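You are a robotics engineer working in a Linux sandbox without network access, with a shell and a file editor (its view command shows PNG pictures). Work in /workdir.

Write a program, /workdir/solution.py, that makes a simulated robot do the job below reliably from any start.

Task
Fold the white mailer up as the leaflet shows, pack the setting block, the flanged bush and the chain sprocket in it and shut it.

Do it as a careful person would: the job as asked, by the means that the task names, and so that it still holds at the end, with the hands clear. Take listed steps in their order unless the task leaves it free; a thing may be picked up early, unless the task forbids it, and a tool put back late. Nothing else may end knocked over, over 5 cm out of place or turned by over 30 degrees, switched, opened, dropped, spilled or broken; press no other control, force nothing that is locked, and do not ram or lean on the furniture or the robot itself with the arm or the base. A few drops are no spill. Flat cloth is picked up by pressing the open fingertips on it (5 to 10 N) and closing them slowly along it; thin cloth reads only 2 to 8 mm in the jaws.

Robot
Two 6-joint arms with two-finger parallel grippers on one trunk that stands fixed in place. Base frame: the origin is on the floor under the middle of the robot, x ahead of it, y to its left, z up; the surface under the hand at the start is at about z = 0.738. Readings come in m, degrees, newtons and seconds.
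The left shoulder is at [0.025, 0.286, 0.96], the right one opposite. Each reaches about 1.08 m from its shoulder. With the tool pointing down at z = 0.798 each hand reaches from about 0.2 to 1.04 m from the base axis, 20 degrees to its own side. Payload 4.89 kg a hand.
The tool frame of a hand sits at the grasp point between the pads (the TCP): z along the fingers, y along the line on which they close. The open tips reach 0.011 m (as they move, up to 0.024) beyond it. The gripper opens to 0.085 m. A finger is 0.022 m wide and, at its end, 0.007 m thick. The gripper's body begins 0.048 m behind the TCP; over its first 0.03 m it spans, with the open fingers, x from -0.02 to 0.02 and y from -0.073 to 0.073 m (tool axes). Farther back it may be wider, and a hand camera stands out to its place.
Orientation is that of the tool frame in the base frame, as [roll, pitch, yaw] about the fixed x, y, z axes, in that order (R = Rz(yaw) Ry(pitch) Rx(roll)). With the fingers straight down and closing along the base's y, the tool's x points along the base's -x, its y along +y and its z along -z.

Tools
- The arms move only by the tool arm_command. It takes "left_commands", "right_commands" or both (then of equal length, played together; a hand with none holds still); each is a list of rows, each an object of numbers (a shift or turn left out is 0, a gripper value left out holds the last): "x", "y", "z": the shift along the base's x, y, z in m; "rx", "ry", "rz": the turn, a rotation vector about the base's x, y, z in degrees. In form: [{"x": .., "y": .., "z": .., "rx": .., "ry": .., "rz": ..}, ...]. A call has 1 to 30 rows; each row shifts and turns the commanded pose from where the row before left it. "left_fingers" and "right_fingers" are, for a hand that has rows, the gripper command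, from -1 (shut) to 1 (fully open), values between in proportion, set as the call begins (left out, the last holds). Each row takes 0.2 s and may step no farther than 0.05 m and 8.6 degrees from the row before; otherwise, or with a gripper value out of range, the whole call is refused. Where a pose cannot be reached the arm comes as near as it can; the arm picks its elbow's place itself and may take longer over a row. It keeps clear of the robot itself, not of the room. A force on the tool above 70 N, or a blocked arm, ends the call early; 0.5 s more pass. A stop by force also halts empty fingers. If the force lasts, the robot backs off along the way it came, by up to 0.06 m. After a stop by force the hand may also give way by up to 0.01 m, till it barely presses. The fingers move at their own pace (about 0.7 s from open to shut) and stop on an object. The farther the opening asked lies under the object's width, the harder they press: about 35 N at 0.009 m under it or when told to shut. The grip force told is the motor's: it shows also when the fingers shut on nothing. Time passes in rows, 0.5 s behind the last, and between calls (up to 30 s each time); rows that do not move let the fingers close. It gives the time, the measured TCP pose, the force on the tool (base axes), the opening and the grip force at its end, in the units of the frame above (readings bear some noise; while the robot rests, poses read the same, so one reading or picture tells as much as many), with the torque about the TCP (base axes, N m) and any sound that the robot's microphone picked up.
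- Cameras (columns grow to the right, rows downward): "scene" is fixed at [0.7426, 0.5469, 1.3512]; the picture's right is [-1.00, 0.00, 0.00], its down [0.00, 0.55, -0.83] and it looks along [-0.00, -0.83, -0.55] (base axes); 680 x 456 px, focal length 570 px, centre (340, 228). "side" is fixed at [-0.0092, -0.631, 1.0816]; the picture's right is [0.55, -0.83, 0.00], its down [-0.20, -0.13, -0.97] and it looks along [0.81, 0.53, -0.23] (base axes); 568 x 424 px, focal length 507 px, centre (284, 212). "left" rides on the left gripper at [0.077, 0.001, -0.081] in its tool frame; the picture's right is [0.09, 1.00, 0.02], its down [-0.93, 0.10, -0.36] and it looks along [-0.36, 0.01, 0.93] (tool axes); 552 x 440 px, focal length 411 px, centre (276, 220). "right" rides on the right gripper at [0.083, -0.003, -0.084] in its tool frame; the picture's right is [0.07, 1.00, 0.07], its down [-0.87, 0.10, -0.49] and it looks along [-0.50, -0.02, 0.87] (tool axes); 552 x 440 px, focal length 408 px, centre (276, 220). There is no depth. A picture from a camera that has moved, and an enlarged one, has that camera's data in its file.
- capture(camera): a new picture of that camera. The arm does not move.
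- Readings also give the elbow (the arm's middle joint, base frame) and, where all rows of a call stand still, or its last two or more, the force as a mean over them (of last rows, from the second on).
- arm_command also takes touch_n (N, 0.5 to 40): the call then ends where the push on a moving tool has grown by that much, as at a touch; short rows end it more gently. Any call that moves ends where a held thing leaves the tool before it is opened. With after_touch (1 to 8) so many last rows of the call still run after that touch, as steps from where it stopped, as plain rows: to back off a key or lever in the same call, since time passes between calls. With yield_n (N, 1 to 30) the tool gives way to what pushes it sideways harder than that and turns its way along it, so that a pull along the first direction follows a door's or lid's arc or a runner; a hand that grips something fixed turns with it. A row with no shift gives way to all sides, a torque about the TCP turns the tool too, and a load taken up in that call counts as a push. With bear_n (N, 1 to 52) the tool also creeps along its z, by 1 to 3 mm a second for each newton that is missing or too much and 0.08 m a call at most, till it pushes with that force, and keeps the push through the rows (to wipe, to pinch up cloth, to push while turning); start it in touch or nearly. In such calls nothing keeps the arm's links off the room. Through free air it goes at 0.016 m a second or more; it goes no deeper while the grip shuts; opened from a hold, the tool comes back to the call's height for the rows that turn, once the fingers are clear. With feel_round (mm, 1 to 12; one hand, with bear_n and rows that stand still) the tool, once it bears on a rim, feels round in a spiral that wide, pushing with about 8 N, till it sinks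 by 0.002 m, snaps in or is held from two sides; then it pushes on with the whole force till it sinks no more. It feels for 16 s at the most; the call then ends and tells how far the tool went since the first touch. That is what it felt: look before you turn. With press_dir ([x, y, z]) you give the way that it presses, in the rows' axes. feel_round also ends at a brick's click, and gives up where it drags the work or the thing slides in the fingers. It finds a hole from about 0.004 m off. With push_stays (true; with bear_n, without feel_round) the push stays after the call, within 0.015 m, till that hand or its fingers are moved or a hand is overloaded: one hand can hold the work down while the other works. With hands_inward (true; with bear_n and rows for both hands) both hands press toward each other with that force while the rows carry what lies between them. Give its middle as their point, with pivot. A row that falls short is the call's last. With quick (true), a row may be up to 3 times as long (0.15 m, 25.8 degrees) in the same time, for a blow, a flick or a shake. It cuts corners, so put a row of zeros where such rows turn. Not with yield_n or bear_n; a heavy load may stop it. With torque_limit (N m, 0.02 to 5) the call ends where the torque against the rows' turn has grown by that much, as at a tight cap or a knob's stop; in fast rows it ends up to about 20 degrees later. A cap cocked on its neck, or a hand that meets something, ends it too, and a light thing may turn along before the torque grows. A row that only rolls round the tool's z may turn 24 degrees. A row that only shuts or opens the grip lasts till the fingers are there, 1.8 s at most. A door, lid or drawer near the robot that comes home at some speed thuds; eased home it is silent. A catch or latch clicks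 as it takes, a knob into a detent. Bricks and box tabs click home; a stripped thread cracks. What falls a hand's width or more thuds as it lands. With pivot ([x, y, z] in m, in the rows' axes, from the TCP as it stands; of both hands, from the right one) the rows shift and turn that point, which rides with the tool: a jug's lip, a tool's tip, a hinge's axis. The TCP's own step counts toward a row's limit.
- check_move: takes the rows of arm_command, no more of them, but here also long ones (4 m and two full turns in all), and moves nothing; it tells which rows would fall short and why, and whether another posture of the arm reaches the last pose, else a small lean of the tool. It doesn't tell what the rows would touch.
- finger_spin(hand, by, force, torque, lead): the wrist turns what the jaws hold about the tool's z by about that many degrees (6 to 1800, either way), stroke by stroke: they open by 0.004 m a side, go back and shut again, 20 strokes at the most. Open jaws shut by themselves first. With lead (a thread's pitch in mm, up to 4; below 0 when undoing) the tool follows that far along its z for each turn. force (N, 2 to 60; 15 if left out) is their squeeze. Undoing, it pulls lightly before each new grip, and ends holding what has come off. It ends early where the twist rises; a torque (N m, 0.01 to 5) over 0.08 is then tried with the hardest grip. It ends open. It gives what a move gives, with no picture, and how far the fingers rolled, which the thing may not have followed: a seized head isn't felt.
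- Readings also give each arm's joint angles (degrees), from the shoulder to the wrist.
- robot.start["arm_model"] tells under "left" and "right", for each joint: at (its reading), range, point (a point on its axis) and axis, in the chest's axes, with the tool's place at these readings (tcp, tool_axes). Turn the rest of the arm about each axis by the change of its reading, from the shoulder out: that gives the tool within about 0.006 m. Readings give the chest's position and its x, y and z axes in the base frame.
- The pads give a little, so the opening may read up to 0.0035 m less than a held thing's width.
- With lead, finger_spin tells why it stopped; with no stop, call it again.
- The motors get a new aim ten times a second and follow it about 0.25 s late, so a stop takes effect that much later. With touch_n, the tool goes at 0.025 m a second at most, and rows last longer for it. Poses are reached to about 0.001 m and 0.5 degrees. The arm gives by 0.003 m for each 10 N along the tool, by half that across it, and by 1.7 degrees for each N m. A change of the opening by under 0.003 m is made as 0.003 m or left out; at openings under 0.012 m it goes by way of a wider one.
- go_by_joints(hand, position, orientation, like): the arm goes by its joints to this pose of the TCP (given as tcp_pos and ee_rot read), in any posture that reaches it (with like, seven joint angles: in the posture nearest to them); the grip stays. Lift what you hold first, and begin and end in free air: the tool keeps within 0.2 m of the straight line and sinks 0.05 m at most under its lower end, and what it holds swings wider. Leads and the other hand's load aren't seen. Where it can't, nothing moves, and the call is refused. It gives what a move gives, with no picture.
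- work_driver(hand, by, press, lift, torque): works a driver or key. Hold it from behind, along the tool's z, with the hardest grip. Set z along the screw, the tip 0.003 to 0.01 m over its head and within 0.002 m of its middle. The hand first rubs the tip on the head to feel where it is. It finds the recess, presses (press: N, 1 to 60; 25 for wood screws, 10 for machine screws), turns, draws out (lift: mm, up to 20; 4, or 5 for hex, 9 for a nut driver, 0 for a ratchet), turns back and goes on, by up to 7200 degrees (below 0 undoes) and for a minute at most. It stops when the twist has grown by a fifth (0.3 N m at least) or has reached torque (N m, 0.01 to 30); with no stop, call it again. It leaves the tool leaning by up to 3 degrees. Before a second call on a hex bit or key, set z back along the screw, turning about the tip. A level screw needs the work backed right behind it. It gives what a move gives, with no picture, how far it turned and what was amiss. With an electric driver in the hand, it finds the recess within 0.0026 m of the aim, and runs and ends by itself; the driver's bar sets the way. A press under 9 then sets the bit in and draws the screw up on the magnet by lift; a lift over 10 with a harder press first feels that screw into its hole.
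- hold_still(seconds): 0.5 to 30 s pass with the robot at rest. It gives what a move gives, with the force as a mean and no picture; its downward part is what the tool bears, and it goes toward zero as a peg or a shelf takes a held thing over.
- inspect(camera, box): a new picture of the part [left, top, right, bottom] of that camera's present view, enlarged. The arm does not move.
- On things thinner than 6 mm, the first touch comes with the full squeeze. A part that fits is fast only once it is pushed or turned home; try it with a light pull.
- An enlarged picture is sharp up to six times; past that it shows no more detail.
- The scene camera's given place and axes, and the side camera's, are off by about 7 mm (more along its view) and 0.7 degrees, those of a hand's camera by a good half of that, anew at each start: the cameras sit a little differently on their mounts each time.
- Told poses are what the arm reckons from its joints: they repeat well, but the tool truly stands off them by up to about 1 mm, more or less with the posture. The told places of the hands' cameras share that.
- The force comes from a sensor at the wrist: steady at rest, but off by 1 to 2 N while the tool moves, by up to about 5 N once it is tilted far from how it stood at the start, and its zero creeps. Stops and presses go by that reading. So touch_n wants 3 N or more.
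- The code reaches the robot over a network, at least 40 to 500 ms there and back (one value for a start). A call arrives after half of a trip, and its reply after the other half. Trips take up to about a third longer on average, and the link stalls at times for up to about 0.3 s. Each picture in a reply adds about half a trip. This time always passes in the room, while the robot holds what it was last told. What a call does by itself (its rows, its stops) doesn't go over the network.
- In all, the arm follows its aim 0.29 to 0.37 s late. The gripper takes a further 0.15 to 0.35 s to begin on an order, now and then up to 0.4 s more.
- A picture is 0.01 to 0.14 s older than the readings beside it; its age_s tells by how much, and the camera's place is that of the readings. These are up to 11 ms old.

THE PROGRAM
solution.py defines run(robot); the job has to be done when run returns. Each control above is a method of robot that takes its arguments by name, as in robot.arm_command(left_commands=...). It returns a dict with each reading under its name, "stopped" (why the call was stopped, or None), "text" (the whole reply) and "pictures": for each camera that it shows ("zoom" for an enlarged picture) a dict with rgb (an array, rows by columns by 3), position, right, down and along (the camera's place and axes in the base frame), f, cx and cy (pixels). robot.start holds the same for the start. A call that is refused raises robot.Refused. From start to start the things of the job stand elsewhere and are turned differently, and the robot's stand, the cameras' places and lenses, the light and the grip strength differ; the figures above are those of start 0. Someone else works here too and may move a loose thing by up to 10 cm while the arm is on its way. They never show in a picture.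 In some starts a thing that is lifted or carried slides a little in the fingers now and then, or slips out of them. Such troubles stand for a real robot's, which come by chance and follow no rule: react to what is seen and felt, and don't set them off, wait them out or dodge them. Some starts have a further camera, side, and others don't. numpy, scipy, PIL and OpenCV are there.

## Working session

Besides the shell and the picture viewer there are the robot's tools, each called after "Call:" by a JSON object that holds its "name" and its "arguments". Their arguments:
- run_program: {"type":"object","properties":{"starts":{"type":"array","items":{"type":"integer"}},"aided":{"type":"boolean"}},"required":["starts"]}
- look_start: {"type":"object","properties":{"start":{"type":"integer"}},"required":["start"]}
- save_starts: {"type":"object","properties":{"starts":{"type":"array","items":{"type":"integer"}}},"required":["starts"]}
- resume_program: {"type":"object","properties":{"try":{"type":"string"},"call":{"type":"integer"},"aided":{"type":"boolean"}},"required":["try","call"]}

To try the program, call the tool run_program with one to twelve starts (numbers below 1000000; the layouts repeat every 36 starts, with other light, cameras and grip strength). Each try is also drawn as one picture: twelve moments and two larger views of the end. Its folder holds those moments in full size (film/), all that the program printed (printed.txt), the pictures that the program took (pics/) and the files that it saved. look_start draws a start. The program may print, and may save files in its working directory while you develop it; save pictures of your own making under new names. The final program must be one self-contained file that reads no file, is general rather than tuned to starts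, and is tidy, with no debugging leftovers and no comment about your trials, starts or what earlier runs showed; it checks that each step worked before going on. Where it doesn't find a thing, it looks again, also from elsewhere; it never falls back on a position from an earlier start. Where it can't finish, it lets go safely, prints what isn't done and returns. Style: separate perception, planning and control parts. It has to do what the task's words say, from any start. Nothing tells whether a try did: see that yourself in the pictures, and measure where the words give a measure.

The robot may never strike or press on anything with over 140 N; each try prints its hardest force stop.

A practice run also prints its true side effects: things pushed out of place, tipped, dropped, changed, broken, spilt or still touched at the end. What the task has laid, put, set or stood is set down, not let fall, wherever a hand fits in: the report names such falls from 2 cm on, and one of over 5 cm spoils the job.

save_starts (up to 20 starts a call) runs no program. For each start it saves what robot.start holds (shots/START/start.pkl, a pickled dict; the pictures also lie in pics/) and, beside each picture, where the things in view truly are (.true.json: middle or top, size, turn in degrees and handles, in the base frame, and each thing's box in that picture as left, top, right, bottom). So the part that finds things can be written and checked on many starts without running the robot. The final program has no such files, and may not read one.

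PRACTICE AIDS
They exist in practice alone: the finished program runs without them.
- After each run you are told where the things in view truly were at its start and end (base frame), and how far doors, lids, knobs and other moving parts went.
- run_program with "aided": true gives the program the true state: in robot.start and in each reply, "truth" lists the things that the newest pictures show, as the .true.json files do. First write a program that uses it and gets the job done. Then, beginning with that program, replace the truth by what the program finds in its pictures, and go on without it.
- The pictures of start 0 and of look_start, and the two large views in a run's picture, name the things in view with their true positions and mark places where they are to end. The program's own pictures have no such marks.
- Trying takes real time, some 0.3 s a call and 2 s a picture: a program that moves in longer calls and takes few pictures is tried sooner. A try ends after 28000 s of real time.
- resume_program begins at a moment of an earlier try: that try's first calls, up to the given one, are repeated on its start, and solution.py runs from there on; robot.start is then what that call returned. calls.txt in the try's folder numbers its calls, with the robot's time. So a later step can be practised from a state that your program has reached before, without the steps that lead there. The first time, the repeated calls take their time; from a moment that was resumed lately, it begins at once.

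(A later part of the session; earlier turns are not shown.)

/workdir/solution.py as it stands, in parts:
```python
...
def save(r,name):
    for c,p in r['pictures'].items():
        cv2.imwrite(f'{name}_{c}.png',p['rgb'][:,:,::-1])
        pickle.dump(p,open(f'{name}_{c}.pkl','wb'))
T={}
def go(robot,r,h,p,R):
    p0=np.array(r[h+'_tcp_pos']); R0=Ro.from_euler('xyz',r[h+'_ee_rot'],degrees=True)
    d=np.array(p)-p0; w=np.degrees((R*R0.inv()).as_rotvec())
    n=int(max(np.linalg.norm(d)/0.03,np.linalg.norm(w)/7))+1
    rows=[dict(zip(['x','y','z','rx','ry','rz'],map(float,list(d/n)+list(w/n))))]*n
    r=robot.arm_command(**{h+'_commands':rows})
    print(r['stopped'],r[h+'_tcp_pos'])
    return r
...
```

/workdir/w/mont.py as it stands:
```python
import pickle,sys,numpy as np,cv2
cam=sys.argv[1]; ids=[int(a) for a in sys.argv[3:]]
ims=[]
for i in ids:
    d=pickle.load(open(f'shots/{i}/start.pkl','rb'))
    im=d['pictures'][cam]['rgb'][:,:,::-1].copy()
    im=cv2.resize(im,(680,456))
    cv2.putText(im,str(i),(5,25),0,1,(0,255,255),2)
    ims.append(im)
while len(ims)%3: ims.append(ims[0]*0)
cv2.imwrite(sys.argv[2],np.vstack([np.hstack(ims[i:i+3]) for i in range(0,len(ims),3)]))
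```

View /workdir/w/leaf.png

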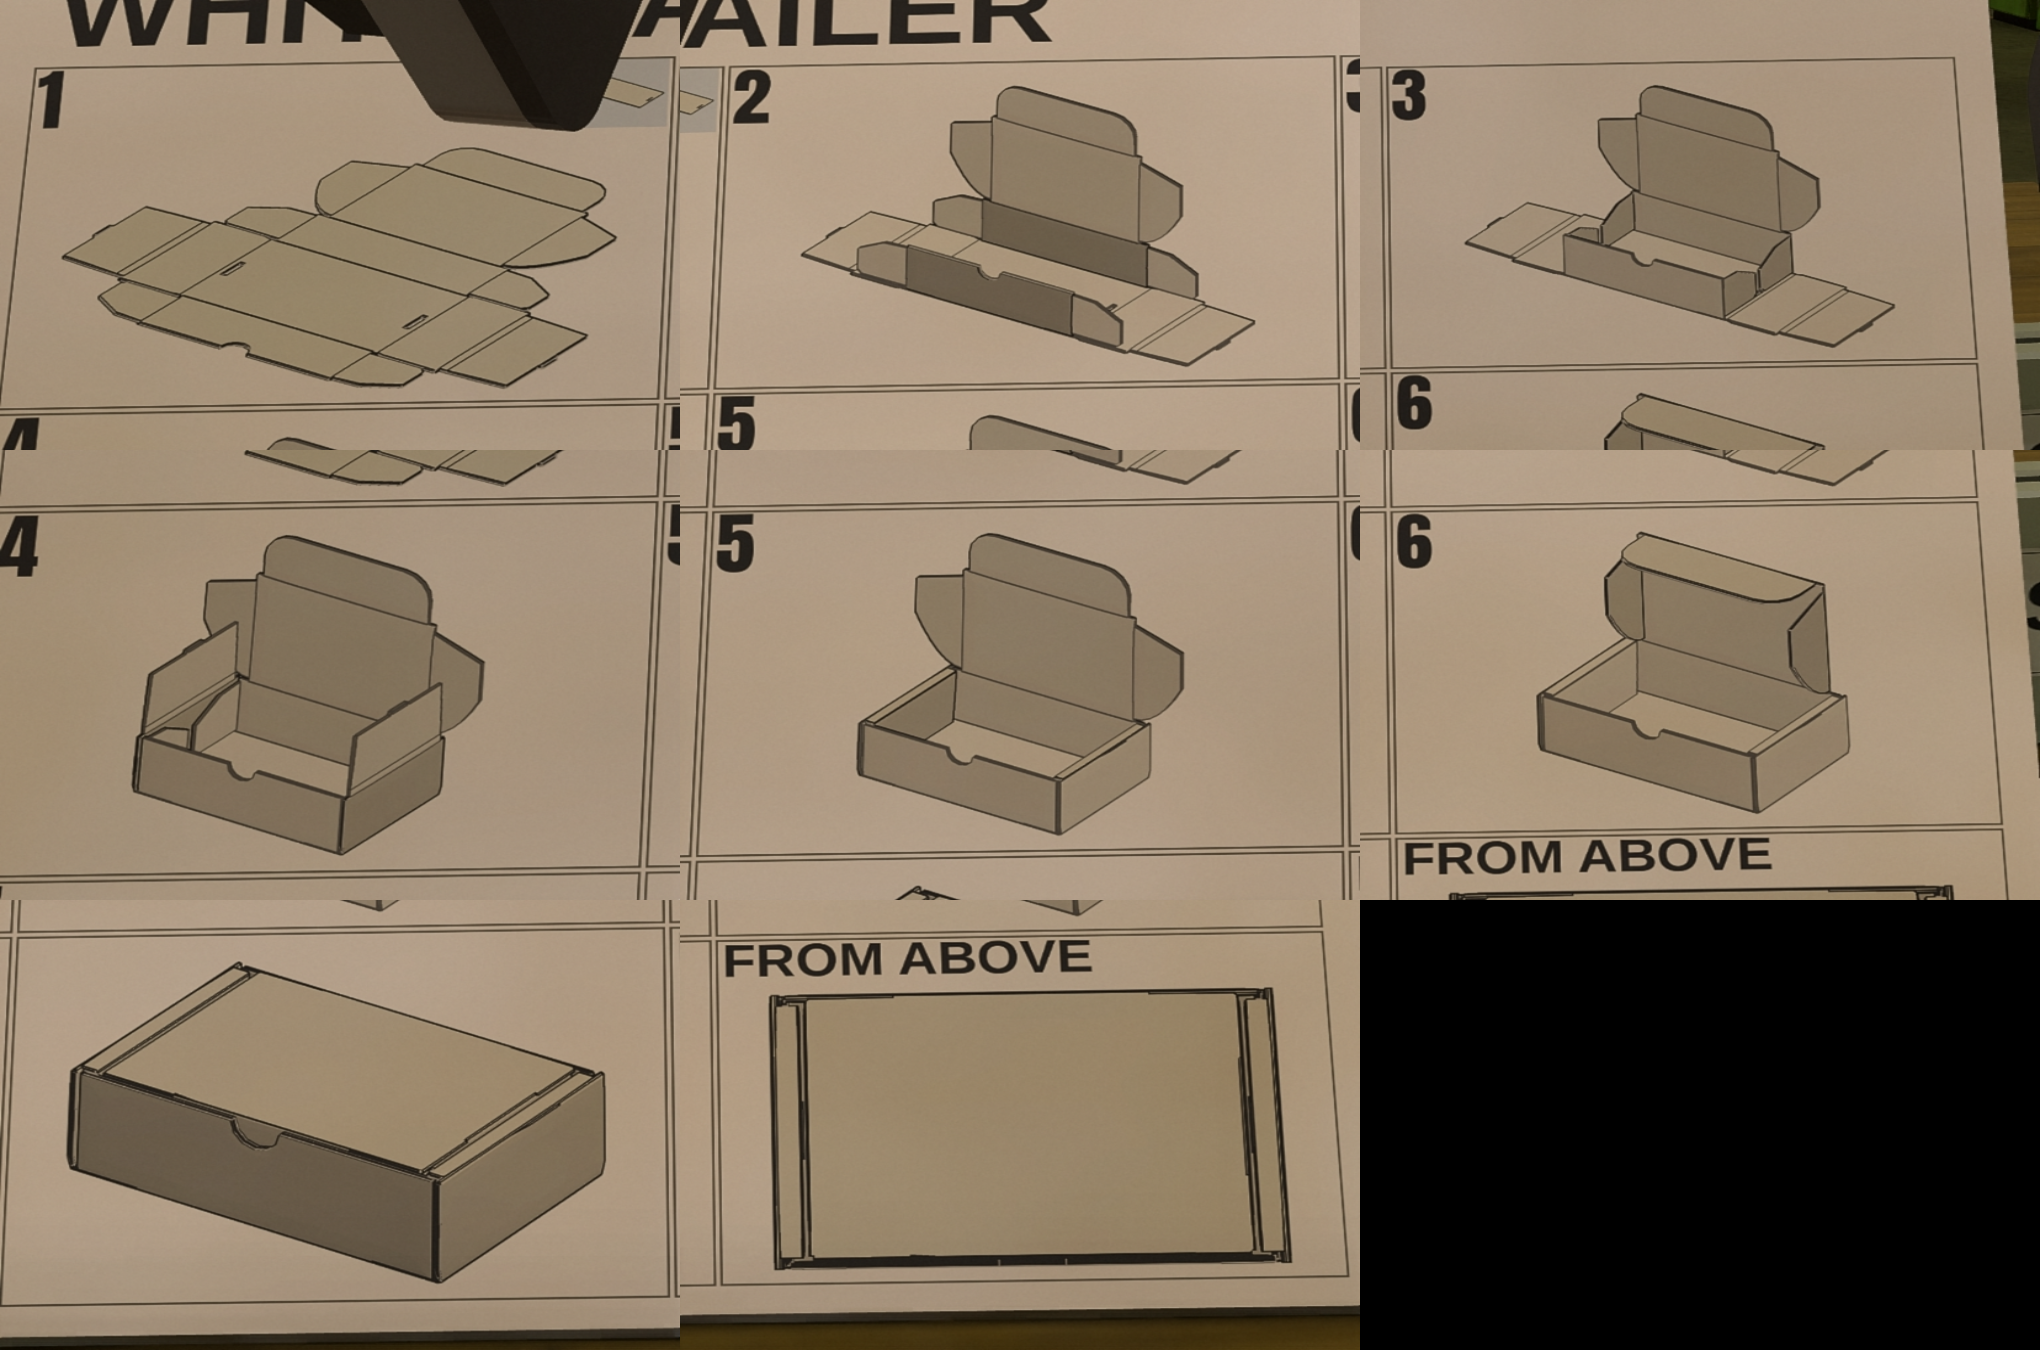

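View /workdir/w/ortho.png

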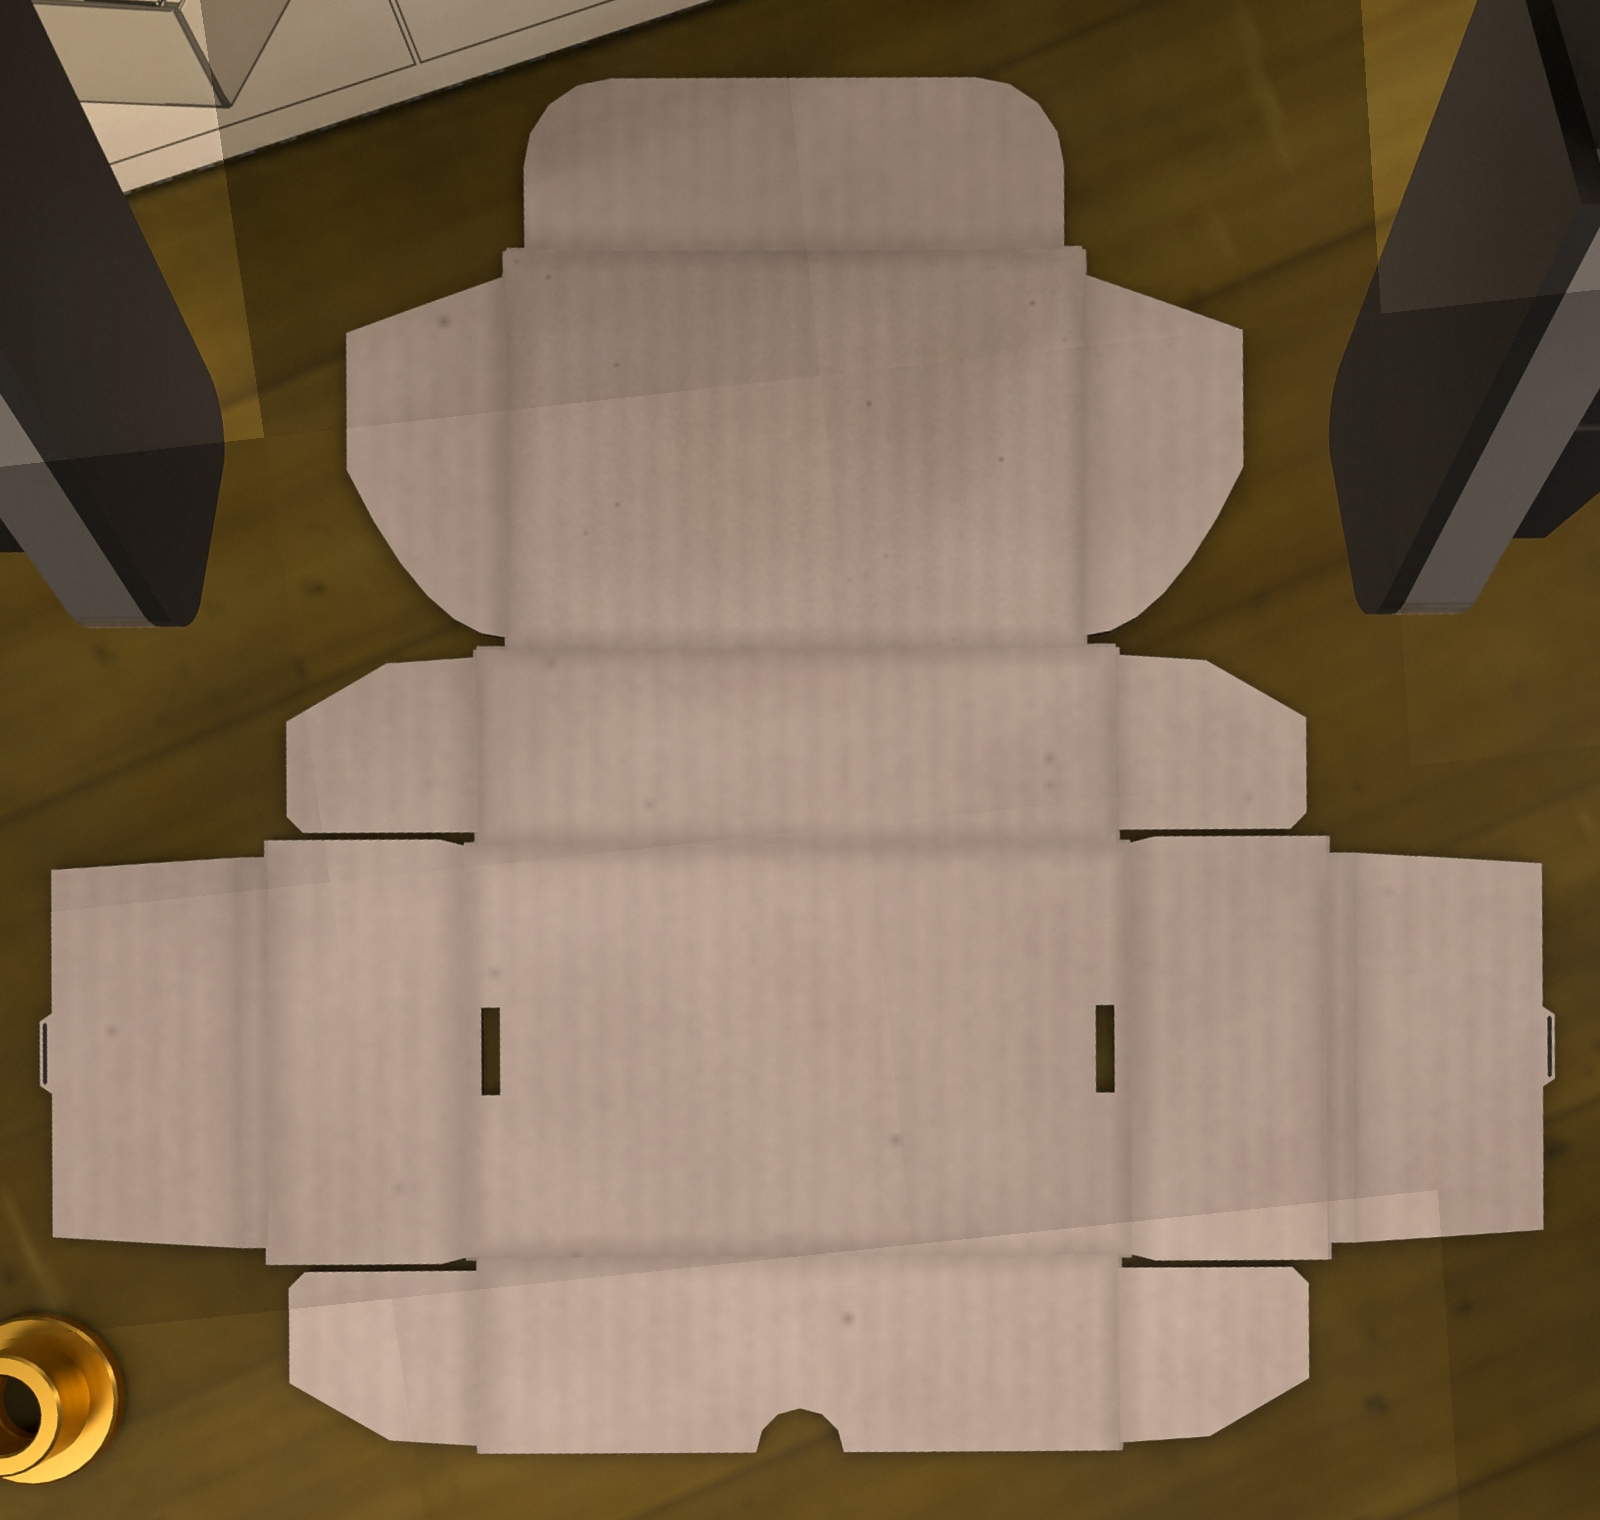

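```bash
cd /workdir; python3 w/mont.py scene w/m0.png 25 28 13 18 24 19; python3 - <<'E'
import json,pickle,numpy as np
for i in range(36):
    th={}
    for c in ['scene','left','right','side']:
        for t in json.load(open(f'shots/{i}/pics/000_{c}.true.json'))['things']: th[t['name']]=t
    d=pickle.load(open(f'shots/{i}/start.pkl','rb'))
    print(i,[(n[13:],t['now']) for n,t in th.items() if abs(t.get('now',0))>0.2], [(t['centre'],t['size'],t['yaw']) for n,t in th.items() if n=='leaflet'], d['left_tcp_pos'],d['right_tcp_pos'],d['left_ee_rot'][2],d['right_ee_rot'][2],d['chest position'])
E
```

```text
0 [] [] [0.5374, 0.1566, 1.0268] [0.536, -0.3249, 1.0311] 179.9 -180.0 [0.0, -0.0, 0.96]
1 [] [] [0.6726, 0.2845, 1.0316] [0.6046, -0.2975, 0.9796] 180.0 180.0 [0.0001, 0.0001, 0.96]
2 [] [] [0.5676, 0.3246, 1.078] [0.5441, -0.136, 1.063] 180.0 180.0 [-0.0, -0.0, 0.9597]
3 [] [] [0.5466, 0.3048, 0.9966] [0.5781, -0.1508, 1.0361] 179.8 -180.0 [-0.0002, 0.0001, 0.9599]
4 [] [] [0.6363, 0.4859, 1.0208] [0.554, -0.086, 1.0458] 180.0 -179.9 [-0.0, -0.0001, 0.9601]
5 [] [] [0.6557, 0.283, 1.0534] [0.5887, -0.3442, 1.0072] -180.0 -180.0 [0.0003, -0.0001, 0.9599]
6 [] [] [0.5555, 0.3063, 0.9745] [0.5884, -0.2368, 1.0095] -180.0 179.9 [0.0, 0.0001, 0.96]
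7 [] [] [0.6858, 0.4031, 1.058] [0.689, -0.272, 1.0452] -180.0 180.0 [-0.0001, 0.0001, 0.96]
8 [] [] [0.5749, 0.5352, 0.9726] [0.653, -0.15, 1.0415] 179.9 -180.0 [-0.0, 0.0002, 0.9597]
9 [] [] [0.5603, 0.0121, 1.0237] [0.5693, -0.4153, 1.0722] 179.9 -180.0 [0.0003, -0.0001, 0.9602]
10 [] [] [0.6826, 0.3764, 0.9805] [0.6577, -0.2839, 1.0502] -180.0 -180.0 [0.0002, -0.0001, 0.96]
11 [] [] [0.5838, 0.3462, 0.9964] [0.6763, -0.2944, 1.0331] -180.0 179.9 [0.0002, -0.0001, 0.9599]
12 [] [] [0.5288, 0.4062, 1.0297] [0.5582, -0.0496, 1.0634] -180.0 180.0 [-0.0001, -0.0001, 0.9599]
13 [] [] [0.4776, 0.3777, 1.0206] [0.5531, -0.093, 1.0681] 180.0 179.9 [-0.0, -0.0001, 0.9601]
14 [] [] [0.543, 0.1389, 0.979] [0.5627, -0.3724, 1.0561] -179.9 -179.9 [0.0001, -0.0003, 0.96]
15 [] [] [0.6704, 0.313, 1.0556] [0.6388, -0.2575, 1.0427] -180.0 180.0 [0.0, 0.0, 0.96]
16 [] [] [0.6274, 0.3653, 1.0535] [0.6361, -0.2648, 1.0405] 180.0 180.0 [-0.0002, -0.0001, 0.9599]
17 [] [] [0.5015, 0.249, 1.03] [0.5244, -0.1987, 1.0018] -180.0 179.9 [-0.0002, -0.0001, 0.9601]
18 [] [] [0.587, 0.3852, 0.9827] [0.5536, -0.088, 1.0097] 180.0 180.0 [-0.0001, -0.0001, 0.9599]
19 [] [] [0.5846, 0.3228, 1.081] [0.5475, -0.1185, 1.0014] -180.0 -180.0 [0.0001, 0.0002, 0.9601]
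20 [] [] [0.59, 0.4075, 1.014] [0.5572, -0.0589, 1.0364] 180.0 180.0 [0.0, -0.0, 0.9601]
21 [] [] [0.661, 0.45, 1.055] [0.5516, -0.0993, 1.0649] -180.0 -179.9 [-0.0001, 0.0, 0.96]
22 [] [] [0.6723, 0.4037, 0.9942] [0.5958, -0.0959, 1.0556] -179.9 -180.0 [-0.0001, -0.0001, 0.96]
23 [] [] [0.5776, 0.3838, 1.0538] [0.5994, -0.2087, 1.0459] -180.0 -180.0 [-0.0, 0.0001, 0.9599]
24 [] [] [0.7175, 0.3413, 0.9852] [0.7034, -0.2435, 0.9962] 179.9 180.0 [-0.0001, -0.0001, 0.96]
25 [] [] [0.6563, 0.365, 0.9719] [0.5404, -0.1488, 1.0128] -180.0 -180.0 [-0.0001, 0.0001, 0.9599]
26 [] [] [0.6036, 0.1741, 1.04] [0.641, -0.3189, 0.9956] 180.0 -180.0 [0.0, 0.0, 0.9598]
27 [] [] [0.658, 0.1833, 1.0265] [0.5853, -0.3848, 1.0811] -180.0 -180.0 [-0.0, 0.0, 0.9602]
28 [] [] [0.5225, 0.202, 1.0203] [0.6308, -0.3573, 1.0275] -179.9 -179.9 [-0.0001, 0.0, 0.96]
29 [] [] [0.6323, 0.2597, 0.9807] [0.5308, -0.1808, 1.0696] -179.9 180.0 [0.0001, 0.0, 0.96]
30 [] [] [0.3889, 0.4822, 0.9787] [0.5591, 0.0384, 1.0403] -180.0 179.9 [0.0001, 0.0001, 0.9601]
31 [] [] [0.5209, 0.2073, 1.0791] [0.5683, -0.2112, 1.0338] 180.0 180.0 [0.0, -0.0002, 0.9601]
32 [] [] [0.5983, 0.4723, 1.0575] [0.5566, -0.0653, 1.0845] -180.0 -179.9 [0.0, -0.0, 0.9599]
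33 [] [] [0.5828, 0.4533, 1.0622] [0.6192, -0.1043, 1.0575] -180.0 -180.0 [-0.0001, 0.0001, 0.96]
34 [] [] [0.406, 0.5871, 1.0207] [0.6779, -0.3951, 1.0585] -180.0 -180.0 [0.0, 0.0, 0.9601]
35 [] [] [0.655, 0.2139, 1.0532] [0.5048, -0.2436, 1.0855] -180.0 -180.0 [0.0002, 0.0001, 0.9599]
```

View /workdir/w/m0.png

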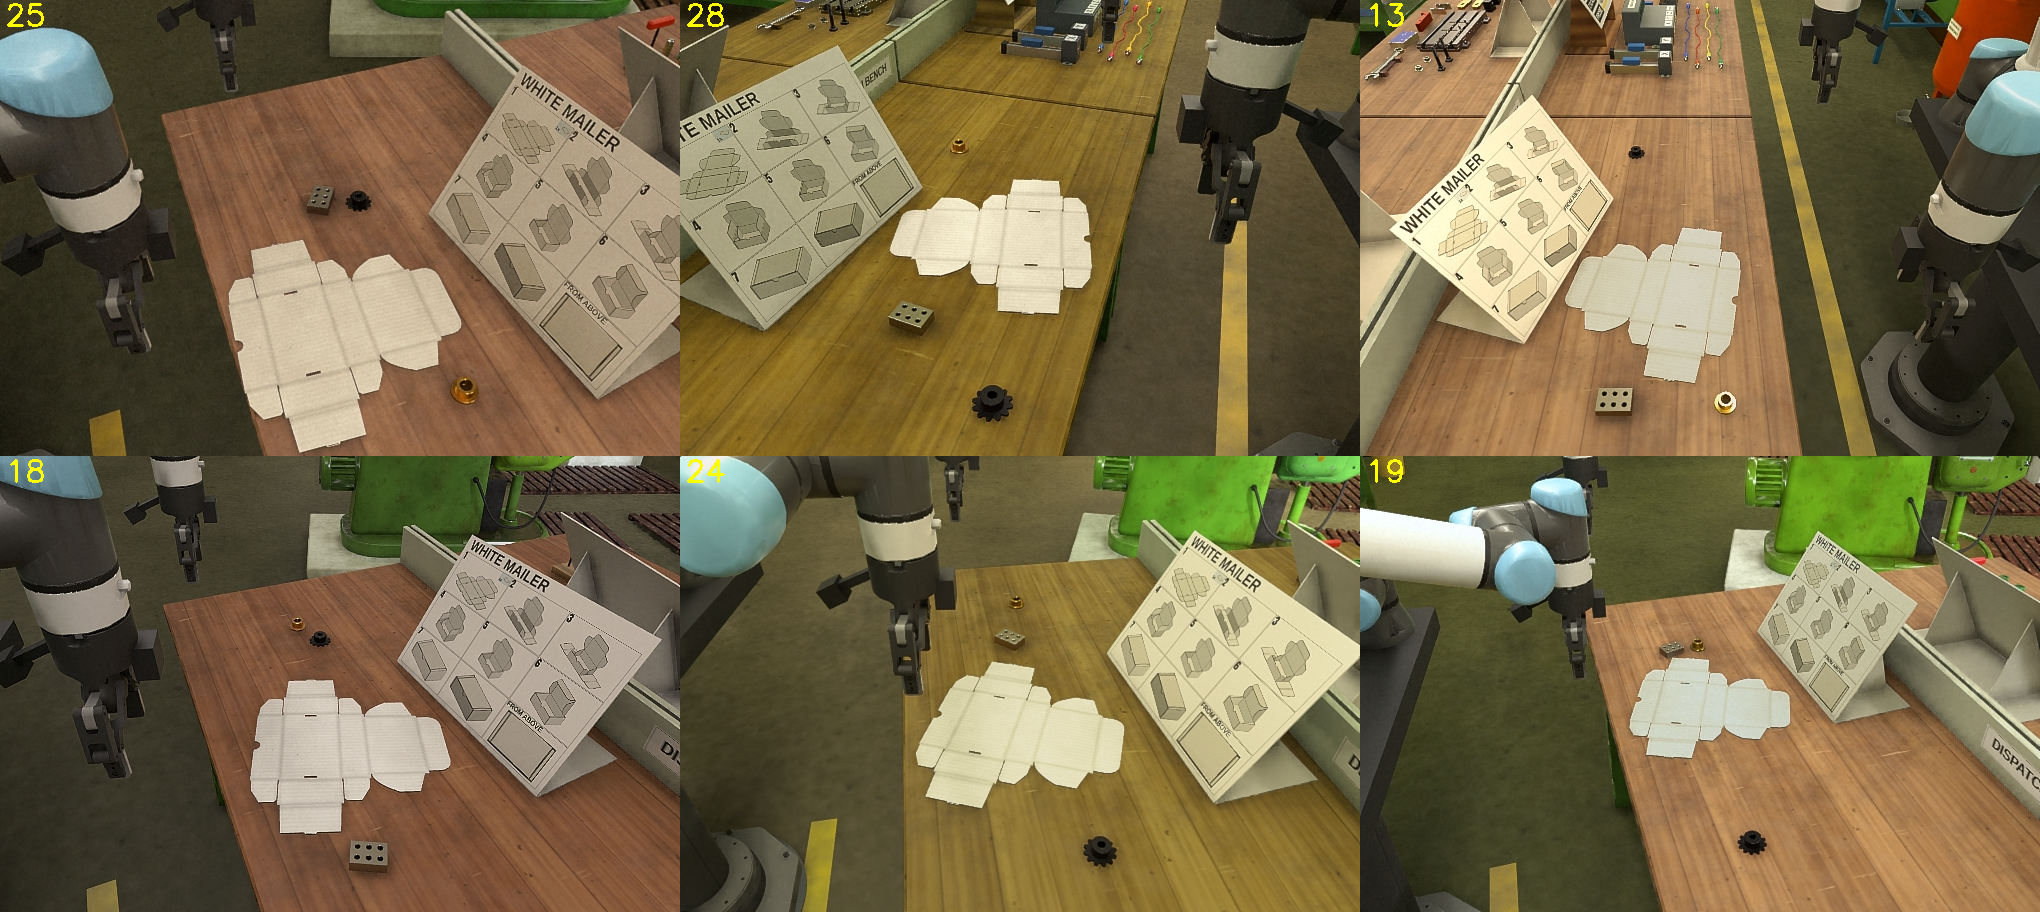

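```bash
cd /workdir; mkdir -p dev; cat > dev/lib0.py <<'E'
import numpy as np, cv2, pickle, time
from scipy.spatial.transform import Rotation as Ro
np.set_printoptions(precision=4,suppress=True,linewidth=150)
def A(*a): return np.array(a,float)
def unit(v): v=np.asarray(v,float); return v/np.linalg.norm(v)
def rot(axis,deg): return Ro.from_rotvec(unit(axis)*np.radians(deg)).as_matrix()
def tool(z,x=None,y=None):
    z=unit(z)
    if y is not None:
        y=np.asarray(y,float); y=unit(y-z*(y@z)); x=np.cross(y,z)
    else:
        x=np.asarray(x,float); x=unit(x-z*(x@z)); y=np.cross(z,x)
    return np.stack([x,y,z],1)
class Bot:
    def __init__(s,robot):
        s.robot=robot; s.r=robot.start; s.cmd={}; s.T={}; s.n=0
        for h in ('left','right'): s.cmd[h]=s.pose(h)
        s.note(robot.start)
    def note(s,r):
        for t in r.get('truth',[]) or []: s.T[t['name'].replace('white mailer ','')]=dict(t,time=r.get('time_s',s.r.get('time_s')))
    def pose(s,h): return np.array(s.r[h+'_tcp_pos']),Ro.from_euler('xyz',s.r[h+'_ee_rot'],degrees=True).as_matrix()
    def force(s,h): return np.array(s.r[h+'_force'])
    def move(s,left=None,right=None,step=0.03,turn=7,lf=None,rf=None,**kw):
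        paths={h:[s.cmd[h]]+list(p) for h,p in (('left',left),('right',right)) if p is not None}
        N=max(len(p) for p in paths.values())
        for p in paths.values(): p+= [p[-1]]*(N-len(p))
        rows={h:[] for h in paths}
        for i in range(1,N):
            D={h:(p[i][0]-p[i-1][0],np.degrees(Ro.from_matrix(p[i][1]@p[i-1][1].T).as_rotvec())) for h,p in paths.items()}
            n=int(max(max(np.linalg.norm(d)/step,np.linalg.norm(w)/turn) for d,w in D.values())-1e-6)+1
            for h,(d,w) in D.items(): rows[h]+=[dict(zip(['x','y','z','rx','ry','rz'],map(float,list(d/n)+list(w/n))))]*n
        M=len(next(iter(rows.values())))
        for k in range(0,M,30):
            a={h+'_commands':r[k:k+30] for h,r in rows.items()}
            if lf is not None: a['left_fingers']=lf
            if rf is not None: a['right_fingers']=rf
            s.r=s.robot.arm_command(**a,**kw); s.note(s.r)
            if s.r['stopped']: break
        for h,p in paths.items(): s.cmd[h]=s.pose(h) if s.r['stopped'] else p[-1]
        extra=[l for l in s.r['text'].split('\n') if not l.startswith(('left_','right_','chest','time_s','left joints','right joints'))]
        print('t',s.r['time_s'],'stop',s.r['stopped'],extra,*[f"{h[0]}: err {(s.pose(h)[0]-paths[h][-1][0])*1000} F {s.force(h)} w {s.r[h+'_gripper_width']}" for h in paths])
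        return s.r
    def grip(s,h,w):
        s.r=s.robot.arm_command(**{h+'_commands':[{}],h+'_fingers':float(np.clip(w/0.0425-1,-1,1))}); return s.r
    def snap(s,cam,name=None,box=None):
        r=s.robot.capture(camera=cam) if box is None else s.robot.inspect(camera=cam,box=[int(b) for b in box])
        s.note(r); p=list(r['pictures'].values())[0]
        if name:
            cv2.imwrite(f'{s.n:02d}_{name}.png',p['rgb'][:,:,::-1]); pickle.dump(p,open(f'{s.n:02d}_{name}.pkl','wb')); s.n+=1
        s.last=r
        return p
    def zoom(s,cam,c,rad,name=None):
        if not hasattr(s,'fixed'): s.fixed={}
        if cam not in s.fixed: s.fixed[cam]=s.robot.start['pictures'][cam] if cam in s.robot.start.get('pictures',{}) else s.snap(cam)
        p=s.fixed[cam]; q=c-p['position']; z=q@p['along']; u=q@p['right']/z*p['f']+p['cx']; v=q@p['down']/z*p['f']+p['cy']; r=rad/z*p['f']
        H,W=p['rgb'].shape[:2]
        return s.snap(cam,name,[max(0,u-r*W/H),max(0,v-r),min(W,u+r*W/H),min(H,v+r)])
    def angles(s):
        print('  ANG',{t['name'].replace('white mailer ',''):t['now'] for t in s.last.get('truth',[]) if 'now' in t},[(t['centre'],t['yaw'],t['tilt']) for t in s.last.get('truth',[]) if t['name']=='white mailer'])
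E
cat > dev/e1.py <<'E'
def run(robot):
    b=Bot(robot)
    Rl=tool([0,0,-1],x=[-1,0,0])
    b.move(left=[(A(0.55,0.17,0.92),Rl)])
    # right camera looks horizontally at the left gripper
    Rr=tool([0,1,-0.55],x=[0,0,-1])
    b.move(right=[(A(0.55,-0.12,1.03),tool([0,1,-0.55],x=[0,-0.5,1]@np.eye(3)*A(1,-1,1)))][:0]+[(A(0.55,-0.15,1.0),tool([0,0,-1],x=[0,-1,0])),(A(0.55,-0.12,1.03),tool([0,1,-0.5],x=[0,-1,-0.5]))])
    for yaw in (0,90):
        b.move(left=[(A(0.55,0.17,0.92),rot([0,0,1],-yaw)@Rl)])
        for w in (0.085,0.04,0):
            b.grip('left',w); b.move(left=[b.cmd['left']]); p=b.snap('right',f'g{yaw}_{int(w*1000)}'); print(p['position'],p['along'],b.pose('left'))
E
cat dev/lib0.py dev/e1.py > solution.py
```

```text
(no output)
```

Call:
{"name": "run_program", "arguments": {"starts": [28], "aided": true}}

```text
start 28: the program ran to its end; ended at 25 s after 22 calls; force stops 0; side effects: none; picture: runs/005_start28/film.png
truly, at the start (base frame, m): white mailer middle [0.739, -0.076, 0.746], turned -87.0 degrees; setting block middle [0.897, 0.148, 0.754], turned -17.0 degrees; white mailer inside top [0.743, -0.076, 0.747], turned -87.0 degrees; flanged bush middle [0.927, -0.371, 0.754], turned -156.0 degrees; chain sprocket middle [0.758, 0.278, 0.755], turned 176.0 degrees; white mailer right inner wall middle [0.747, -0.238, 0.746], turned to 0.0 degrees (shut 90.0, open 0.0); white mailer right front ear middle [0.67, -0.182, 0.746], turned to -0.0 degrees (shut 90.0, open 0.0); white mailer right wall top middle [0.746, -0.211, 0.746], turned to -0.0 degrees (shut 90.0, open 0.0); white mailer right outer wall middle [0.744, -0.184, 0.746], turned to -0.0 degrees (shut 90.0, open 0.0); white mailer left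 front ear middle [0.659, 0.022, 0.746], turned to -0.0 degrees (shut 90.0, open 0.0); white mailer left inner wall middle [0.73, 0.087, 0.746], turned to 0.0 degrees (shut 90.0, open 0.0); white mailer left wall top middle [0.731, 0.06, 0.746], turned to -0.0 degrees (shut 90.0, open 0.0); white mailer right back ear middle [0.819, -0.174, 0.746], turned to 0.0 degrees (shut 90.0, open 0.0); white mailer left outer wall middle [0.733, 0.032, 0.746], turned to -0.0 degrees (shut 90.0, open 0.0); white mailer front wall middle [0.663, -0.08, 0.746], turned to 0.0 degrees (shut 90.0, open 0.0); white mailer left back ear middle [0.808, 0.03, 0.746], turned to 0.0 degrees (shut 90.0, open 0.0)
truly, at the end (base frame, m): white mailer middle [0.739, -0.076, 0.746], turned -87.0 degrees; setting block middle [0.897, 0.148, 0.754], turned -17.0 degrees; white mailer inside top [0.743, -0.076, 0.747], turned -87.0 degrees; flanged bush middle [0.927, -0.371, 0.754], turned -156.0 degrees; chain sprocket middle [0.758, 0.278, 0.755], turned 176.0 degrees; white mailer left front ear middle [0.659, 0.022, 0.746], turned to -0.0 degrees (shut 90.0, open 0.0); white mailer left inner wall middle [0.73, 0.087, 0.746], turned to 0.0 degrees (shut 90.0, open 0.0); white mailer left wall top middle [0.731, 0.06, 0.746], turned to -0.0 degrees (shut 90.0, open 0.0); white mailer left outer wall middle [0.733, 0.032, 0.746], turned to -0.0 degrees (shut 90.0, open 0.0); white mailer front wall middle [0.663, -0.08, 0.746], turned to 0.0 degrees (shut 90.0, open 0.0); white mailer right front ear middle [0.67, -0.182, 0.746], turned to -0.0 degrees (shut 90.0, open 0.0); white mailer left back ear middle [0.808, 0.03, 0.746], turned to 0.0 degrees (shut 90.0, open 0.0); white mailer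 right outer wall middle [0.744, -0.184, 0.746], turned to -0.0 degrees (shut 90.0, open 0.0); white mailer right wall top middle [0.746, -0.211, 0.746], turned to -0.0 degrees (shut 90.0, open 0.0); white mailer right inner wall middle [0.747, -0.238, 0.746], turned to 0.0 degrees (shut 90.0, open 0.0); white mailer back wall middle [0.815, -0.072, 0.746], turned to -0.0 degrees (shut 90.0, open 0.0)
truly, parts that move: white mailer right inner wall turns from 90 (shut) to 0 (open) degrees: 0 at the start, 0 to 0 on the way, 0 at the end; white mailer right front ear turns from 90 (shut) to 0 (open) degrees: -0 at the start, -0 to -0 on the way, -0 at the end; white mailer right wall top turns from 90 (shut) to 0 (open) degrees: -0 at the start, -0 to -0 on the way, -0 at the end; white mailer right outer wall turns from 90 (shut) to 0 (open) degrees: -0 at the start, -0 to -0 on the way, -0 at the end; white mailer left front ear turns from 90 (shut) to 0 (open) degrees: -0 at the start, -0 to -0 on the way, -0 at the end; white mailer left inner wall turns from 90 (shut) to 0 (open) degrees: 0 at the start, 0 to 0 on the way, 0 at the end; white mailer left wall top turns from 90 (shut) to 0 (open) degrees: -0 at the start, -0 to -0 on the way, -0 at the end; white mailer right back ear turns from 90 (shut) to 0 (open) degrees: 0 at the start, 0 to 0 on the way, 0 at the end
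t 1.5 stop None [] l: err [ 0.1 -0.6 -0.4] F [ 0.2 -0.1  0.6] w 0.0851
t 6.7 stop None [] r: err [ 0.3 -1.3  0.4] F [1.7 1.  0. ] w 0.0851
t 7.6 stop None [] l: err [ 0.1 -0.3 -0.3] F [ 0.4  1.  -0.4] w 0.0851
t 9.3 stop None [] l: err [ 0.1 -0.3 -0.3] F [ 0.1  0.8 -0.4] w 0.0851
[ 0.5466 -0.2247  0.9988] [ 0.002   0.9993 -0.0354] (array([0.5501, 0.1697, 0.9197]), array([[-1.    , -0.0017, -0.    ],
       [-0.0017,  1.    ,  0.    ],
       [ 0.    ,  0.    , -1.    ]]))
t 11.7 stop None [] l: err [ 0.1 -0.3 -0.3] F [ 0.4  0.9 -0.4] w 0.0395
[ 0.5466 -0.2247  0.9988] [ 0.002   0.9993 -0.0354] (array([0.5501, 0.1697, 0.9197]), array([[-1.    , -0.0017, -0.    ],
       [-0.0017,  1.    ,  0.    ],
       [ 0.    ,  0.    , -1.    ]]))
t 14.1 stop None [] l: err [ 0.1 -0.3 -0.3] F [ 0.   0.9 -0.5] w 0.0
[ 0.5466 -0.2247  0.9988] [ 0.002   0.9993 -0.0354] (array([0.5501, 0.1697, 0.9197]), array([[-1.    , -0.0017, -0.    ],
       [-0.0017,  1.    ,  0.    ],
       [ 0.    ,  0.    , -1.    ]]))
t 17.5 stop None [] l: err [ 0.2 -0.5 -0.1] F [ 0.2  1.3 -0.8] w 0.0
t 20.0 stop None [] l: err [ 0.2 -0.5 -0.1] F [ 0.4  1.3 -0.9] w 0.0851
[ 0.5466 -0.2247  0.9988] [ 0.002   0.9993 -0.0354] (array([0.5502, 0.1695, 0.9199]), array([[ 0.    ,  1.    , -0.0017],
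       [ 1.    , -0.    , -0.0017],
       [-0.0017, -0.0017, -1.    ]]))
t 22.4 stop None [] l: err [ 0.2 -0.5 -0.1] F [ 0.7  0.8 -0.6] w 0.0405
[ 0.5466 -0.2247  0.9988] [ 0.002   0.9993 -0.0354] (array([0.5502, 0.1695, 0.9199]), array([[ 0.    ,  1.    , -0.0017],
       [ 1.    , -0.    , -0.0017],
       [-0.0017, -0.0017, -1.    ]]))
t 24.8 stop None [] l: err [ 0.2 -0.5 -0.1] F [ 0.7  1.  -0.7] w 0.0
[ 0.5466 -0.2247  0.9988] [ 0.002   0.9993 -0.0354] (array([0.5502, 0.1695, 0.9199]), array([[ 0.    ,  1.    , -0.0035],
       [ 1.    , -0.    , -0.0017],
       [-0.0017, -0.0035, -1.    ]]))
```

```bash
cd /workdir; cat > w/grip.py <<'E'
import pickle,numpy as np,cv2,glob
d='runs/005_start28/'
ims=[]
for f in sorted(glob.glob(d+'0*_g*.pkl')):
    p=pickle.load(open(f,'rb'))
    S=2
    xs=np.arange(-150*S,150*S)/S/1000; zs=np.arange(270*S,-40*S,-1)/S/1000
    X,Z=np.meshgrid(xs,zs); P=np.array([0.5501,0.1696,0.9198])+X[...,None]*[1,0,0]+Z[...,None]*[0,0,1]
    q=P-p['position']; z=q@p['along']
    u=(q@p['right'])/z*p['f']+p['cx']-.5; v=(q@p['down'])/z*p['f']+p['cy']-.5
    im=cv2.remap(p['rgb'][:,:,::-1],u.astype('f4'),v.astype('f4'),cv2.INTER_CUBIC)
    im=(255*(im/255.)**0.55).astype('u1')
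    for k in range(-140,150,20):
        cv2.line(im,((k+150)*S,610),((k+150)*S,620),(0,255,255)); cv2.putText(im,str(k),((k+150)*S-12,606),0,.35,(0,255,255))
        for j in range(-20,270,20): cv2.circle(im,((k+150)*S,(270-j)*S),1,(0,0,255),-1)
    for j in range(-20,270,20): cv2.putText(im,str(j),(0,(270-j)*S+4),0,.35,(0,255,255))
    ims.append(im)
cv2.imwrite('w/a.png',np.vstack([np.hstack(ims[:3]),np.hstack(ims[3:])]))
E
python3 w/grip.py
```

```text
(no output)
```

View /workdir/w/a.png

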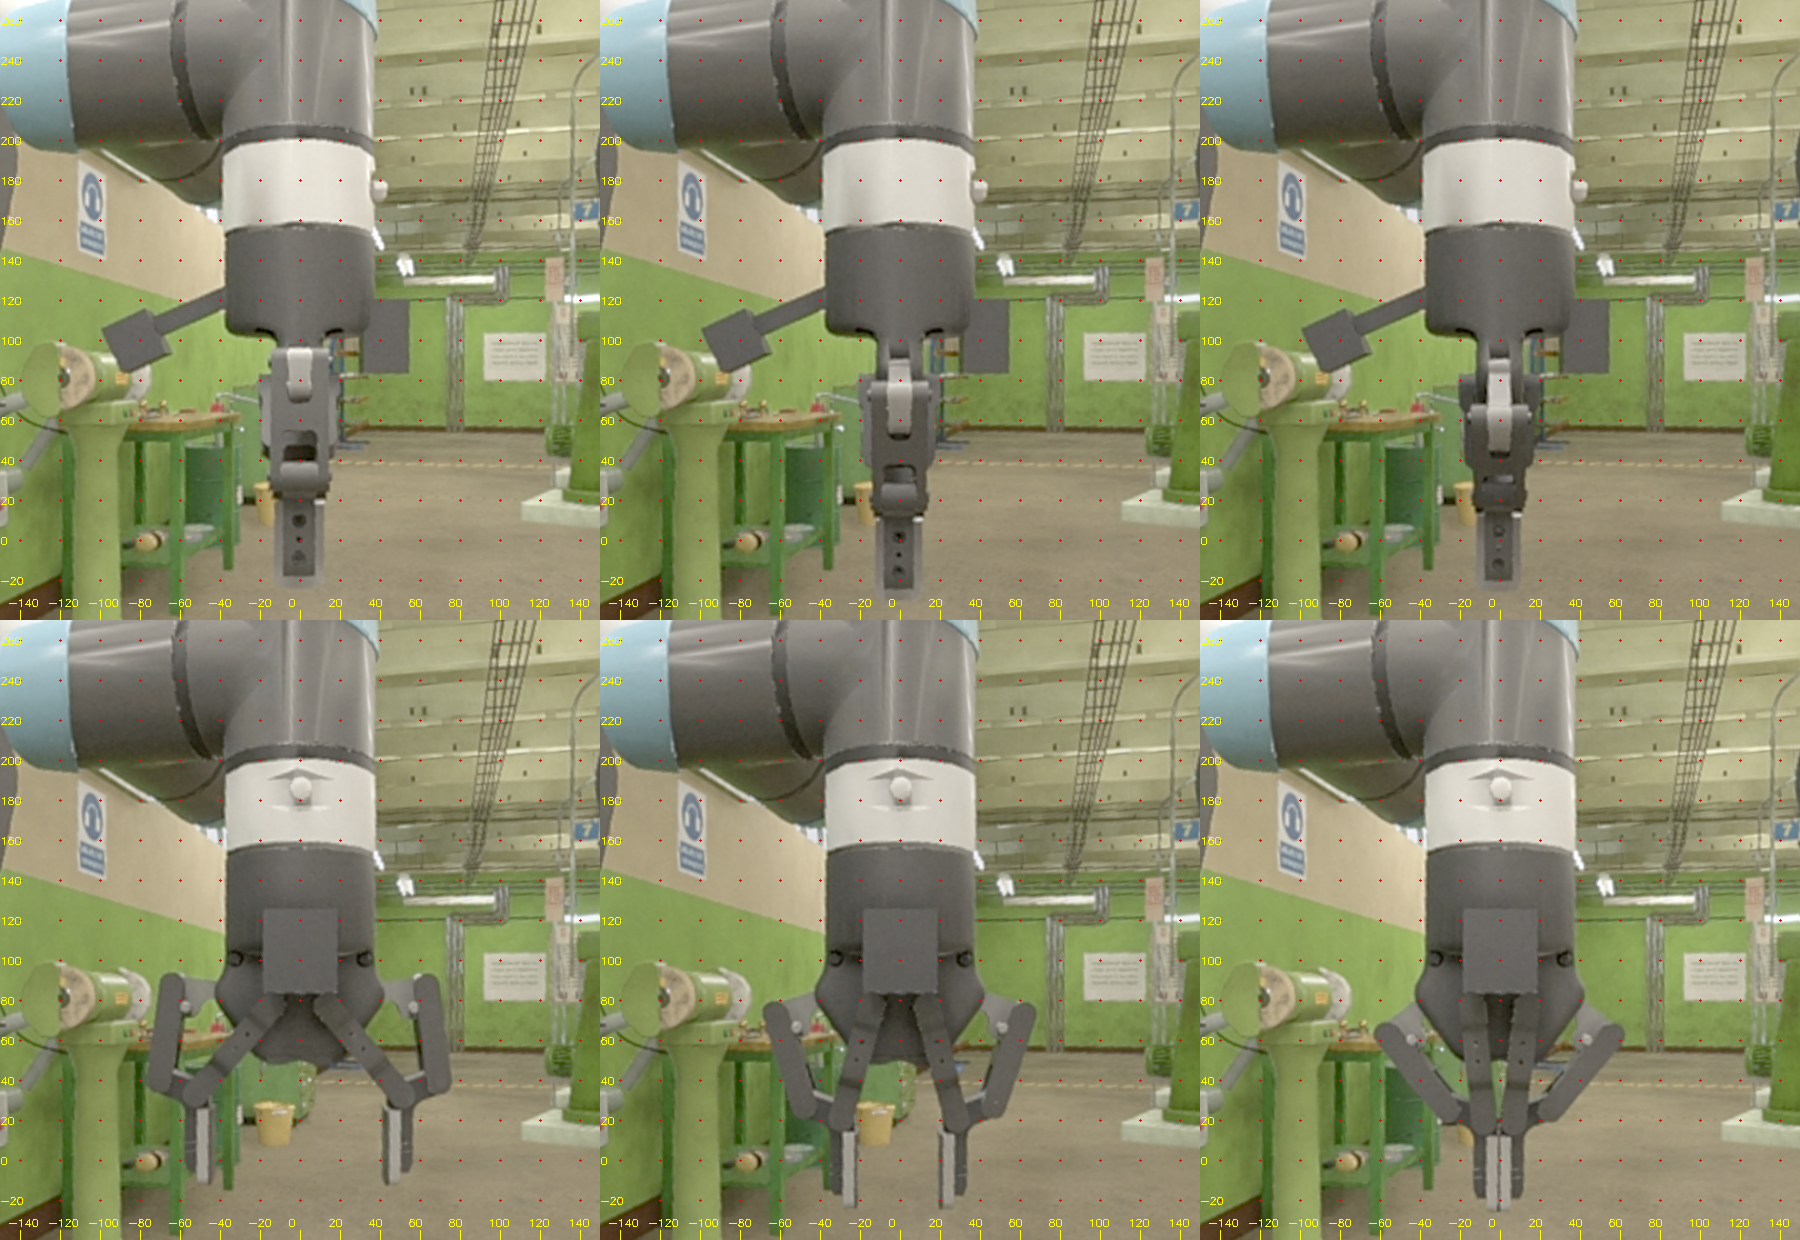

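```bash
cd /workdir; cat >> dev/lib0.py <<'E'
class Frame:
    def __init__(s,c,yaw): s.c=np.array(c,float); s.R=rot([0,0,1],yaw)
    def p(s,x,y,z): return s.c+s.R@A(x,y,z)/1000
    def v(s,x,y,z): return s.R@A(x,y,z)
    def loc(s,p): return s.R.T@(np.array(p)-s.c)*1000
    def tip(s,p,z,x=None,y=None,ext=24):
        R=s.R@tool(z,x,y); return s.p(*p)-R[:,2]*ext/1000,R
def cs(d): return np.cos(np.radians(d)),np.sin(np.radians(d))
E
cat > dev/e1.py <<'E'
def run(robot):
    b=Bot(robot)
    F=Frame([0.739,-0.076,0.7445],-87)
    c,s=cs(35)
    hold=lambda z:F.tip((-30,20,z),(s,0,-c),x=(0,-1,0))
    ft=lambda y,z:F.tip((35,y+-11,z),(0,0,-1),x=(0,-1,0))
    b.move(left=[hold(100)],right=[ft(-108,100)],lf=-1,rf=-1)
    b.move(left=[hold(15)],right=[ft(-108,10)])
    b.move(left=[hold(0)],touch_n=4,step=0.002); print(F.loc(b.pose('left')[0]+b.pose('left')[1][:,2]*0.024))
    b.move(left=[b.cmd['left']]*3)
    b.move(left=[(b.cmd['left'][0]-A(0,0,0.002),b.cmd['left'][1])])
    b.move(left=[b.cmd['left']]*3)
    b.move(right=[ft(-108,-5)],touch_n=3,step=0.001); z=F.loc(b.pose('right')[0])[2]-24; print('table',z)
    b.move(right=[b.cmd['right']]*3)
    b.move(right=[ft(-108,z+1)])
    b.move(right=[ft(-95,z+1)],touch_n=3,step=0.001); y=F.loc(b.pose('right')[0])[1]+11; print('edge',y)
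    b.move(right=[b.cmd['right']]*3)
    b.zoom('scene',F.p(0,-50,20),0.1,'a')
    L=48.7
    for a in (5,10,20,30,45,60,75,90):
        c,s=cs(a)
        b.move(right=[ft(y+L-(L*c+1.5*s),z+1+L*s+1.5*(1-c))]*3)
        b.zoom('scene',F.p(0,-50,20),0.1,'a'); b.angles()
    b.move(right=[ft(-110,z+50)])
    b.zoom('scene',F.p(0,-50,20),0.1,'a'); b.angles()
    robot.hold_still(seconds=10)
    b.zoom('scene',F.p(0,-50,20),0.1,'a'); b.angles()
E
cat dev/lib0.py dev/e1.py > solution.py
cat > w/sheet.py <<'E'
import sys,glob,cv2,numpy as np,os
runs=sorted(glob.glob('runs/*'))
d=runs[-1] if sys.argv[1]=='-' else [r for r in runs if os.path.basename(r).startswith(sys.argv[1])][-1]
pat=sys.argv[2] if len(sys.argv)>2 else '[0-9]*.png'
nc=int(sys.argv[3]) if len(sys.argv)>3 else 4
W=int(sys.argv[4]) if len(sys.argv)>4 else 450
fs=sorted(sum([glob.glob(d+'/'+p) for p in pat.split(',')],[]))
ims=[]
for f in fs:
    im=cv2.imread(f); H=int(W*0.72); k=min(W/im.shape[1],H/im.shape[0]); im=cv2.resize(im,None,fx=k,fy=k,interpolation=cv2.INTER_AREA)
    o=np.zeros((H,W,3),'u1'); o[:im.shape[0],:im.shape[1]]=im[:H,:W]
    cv2.putText(o,os.path.basename(f)[:-4],(3,14),0,.5,(0,255,255),1); ims.append(o)
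while len(ims)%nc: ims.append(ims[0]*0)
cv2.imwrite('w/a.png',np.vstack([np.hstack(ims[i:i+nc]) for i in range(0,len(ims),nc)]))
print(d,len(fs))
E
```

```text
(no output)
```

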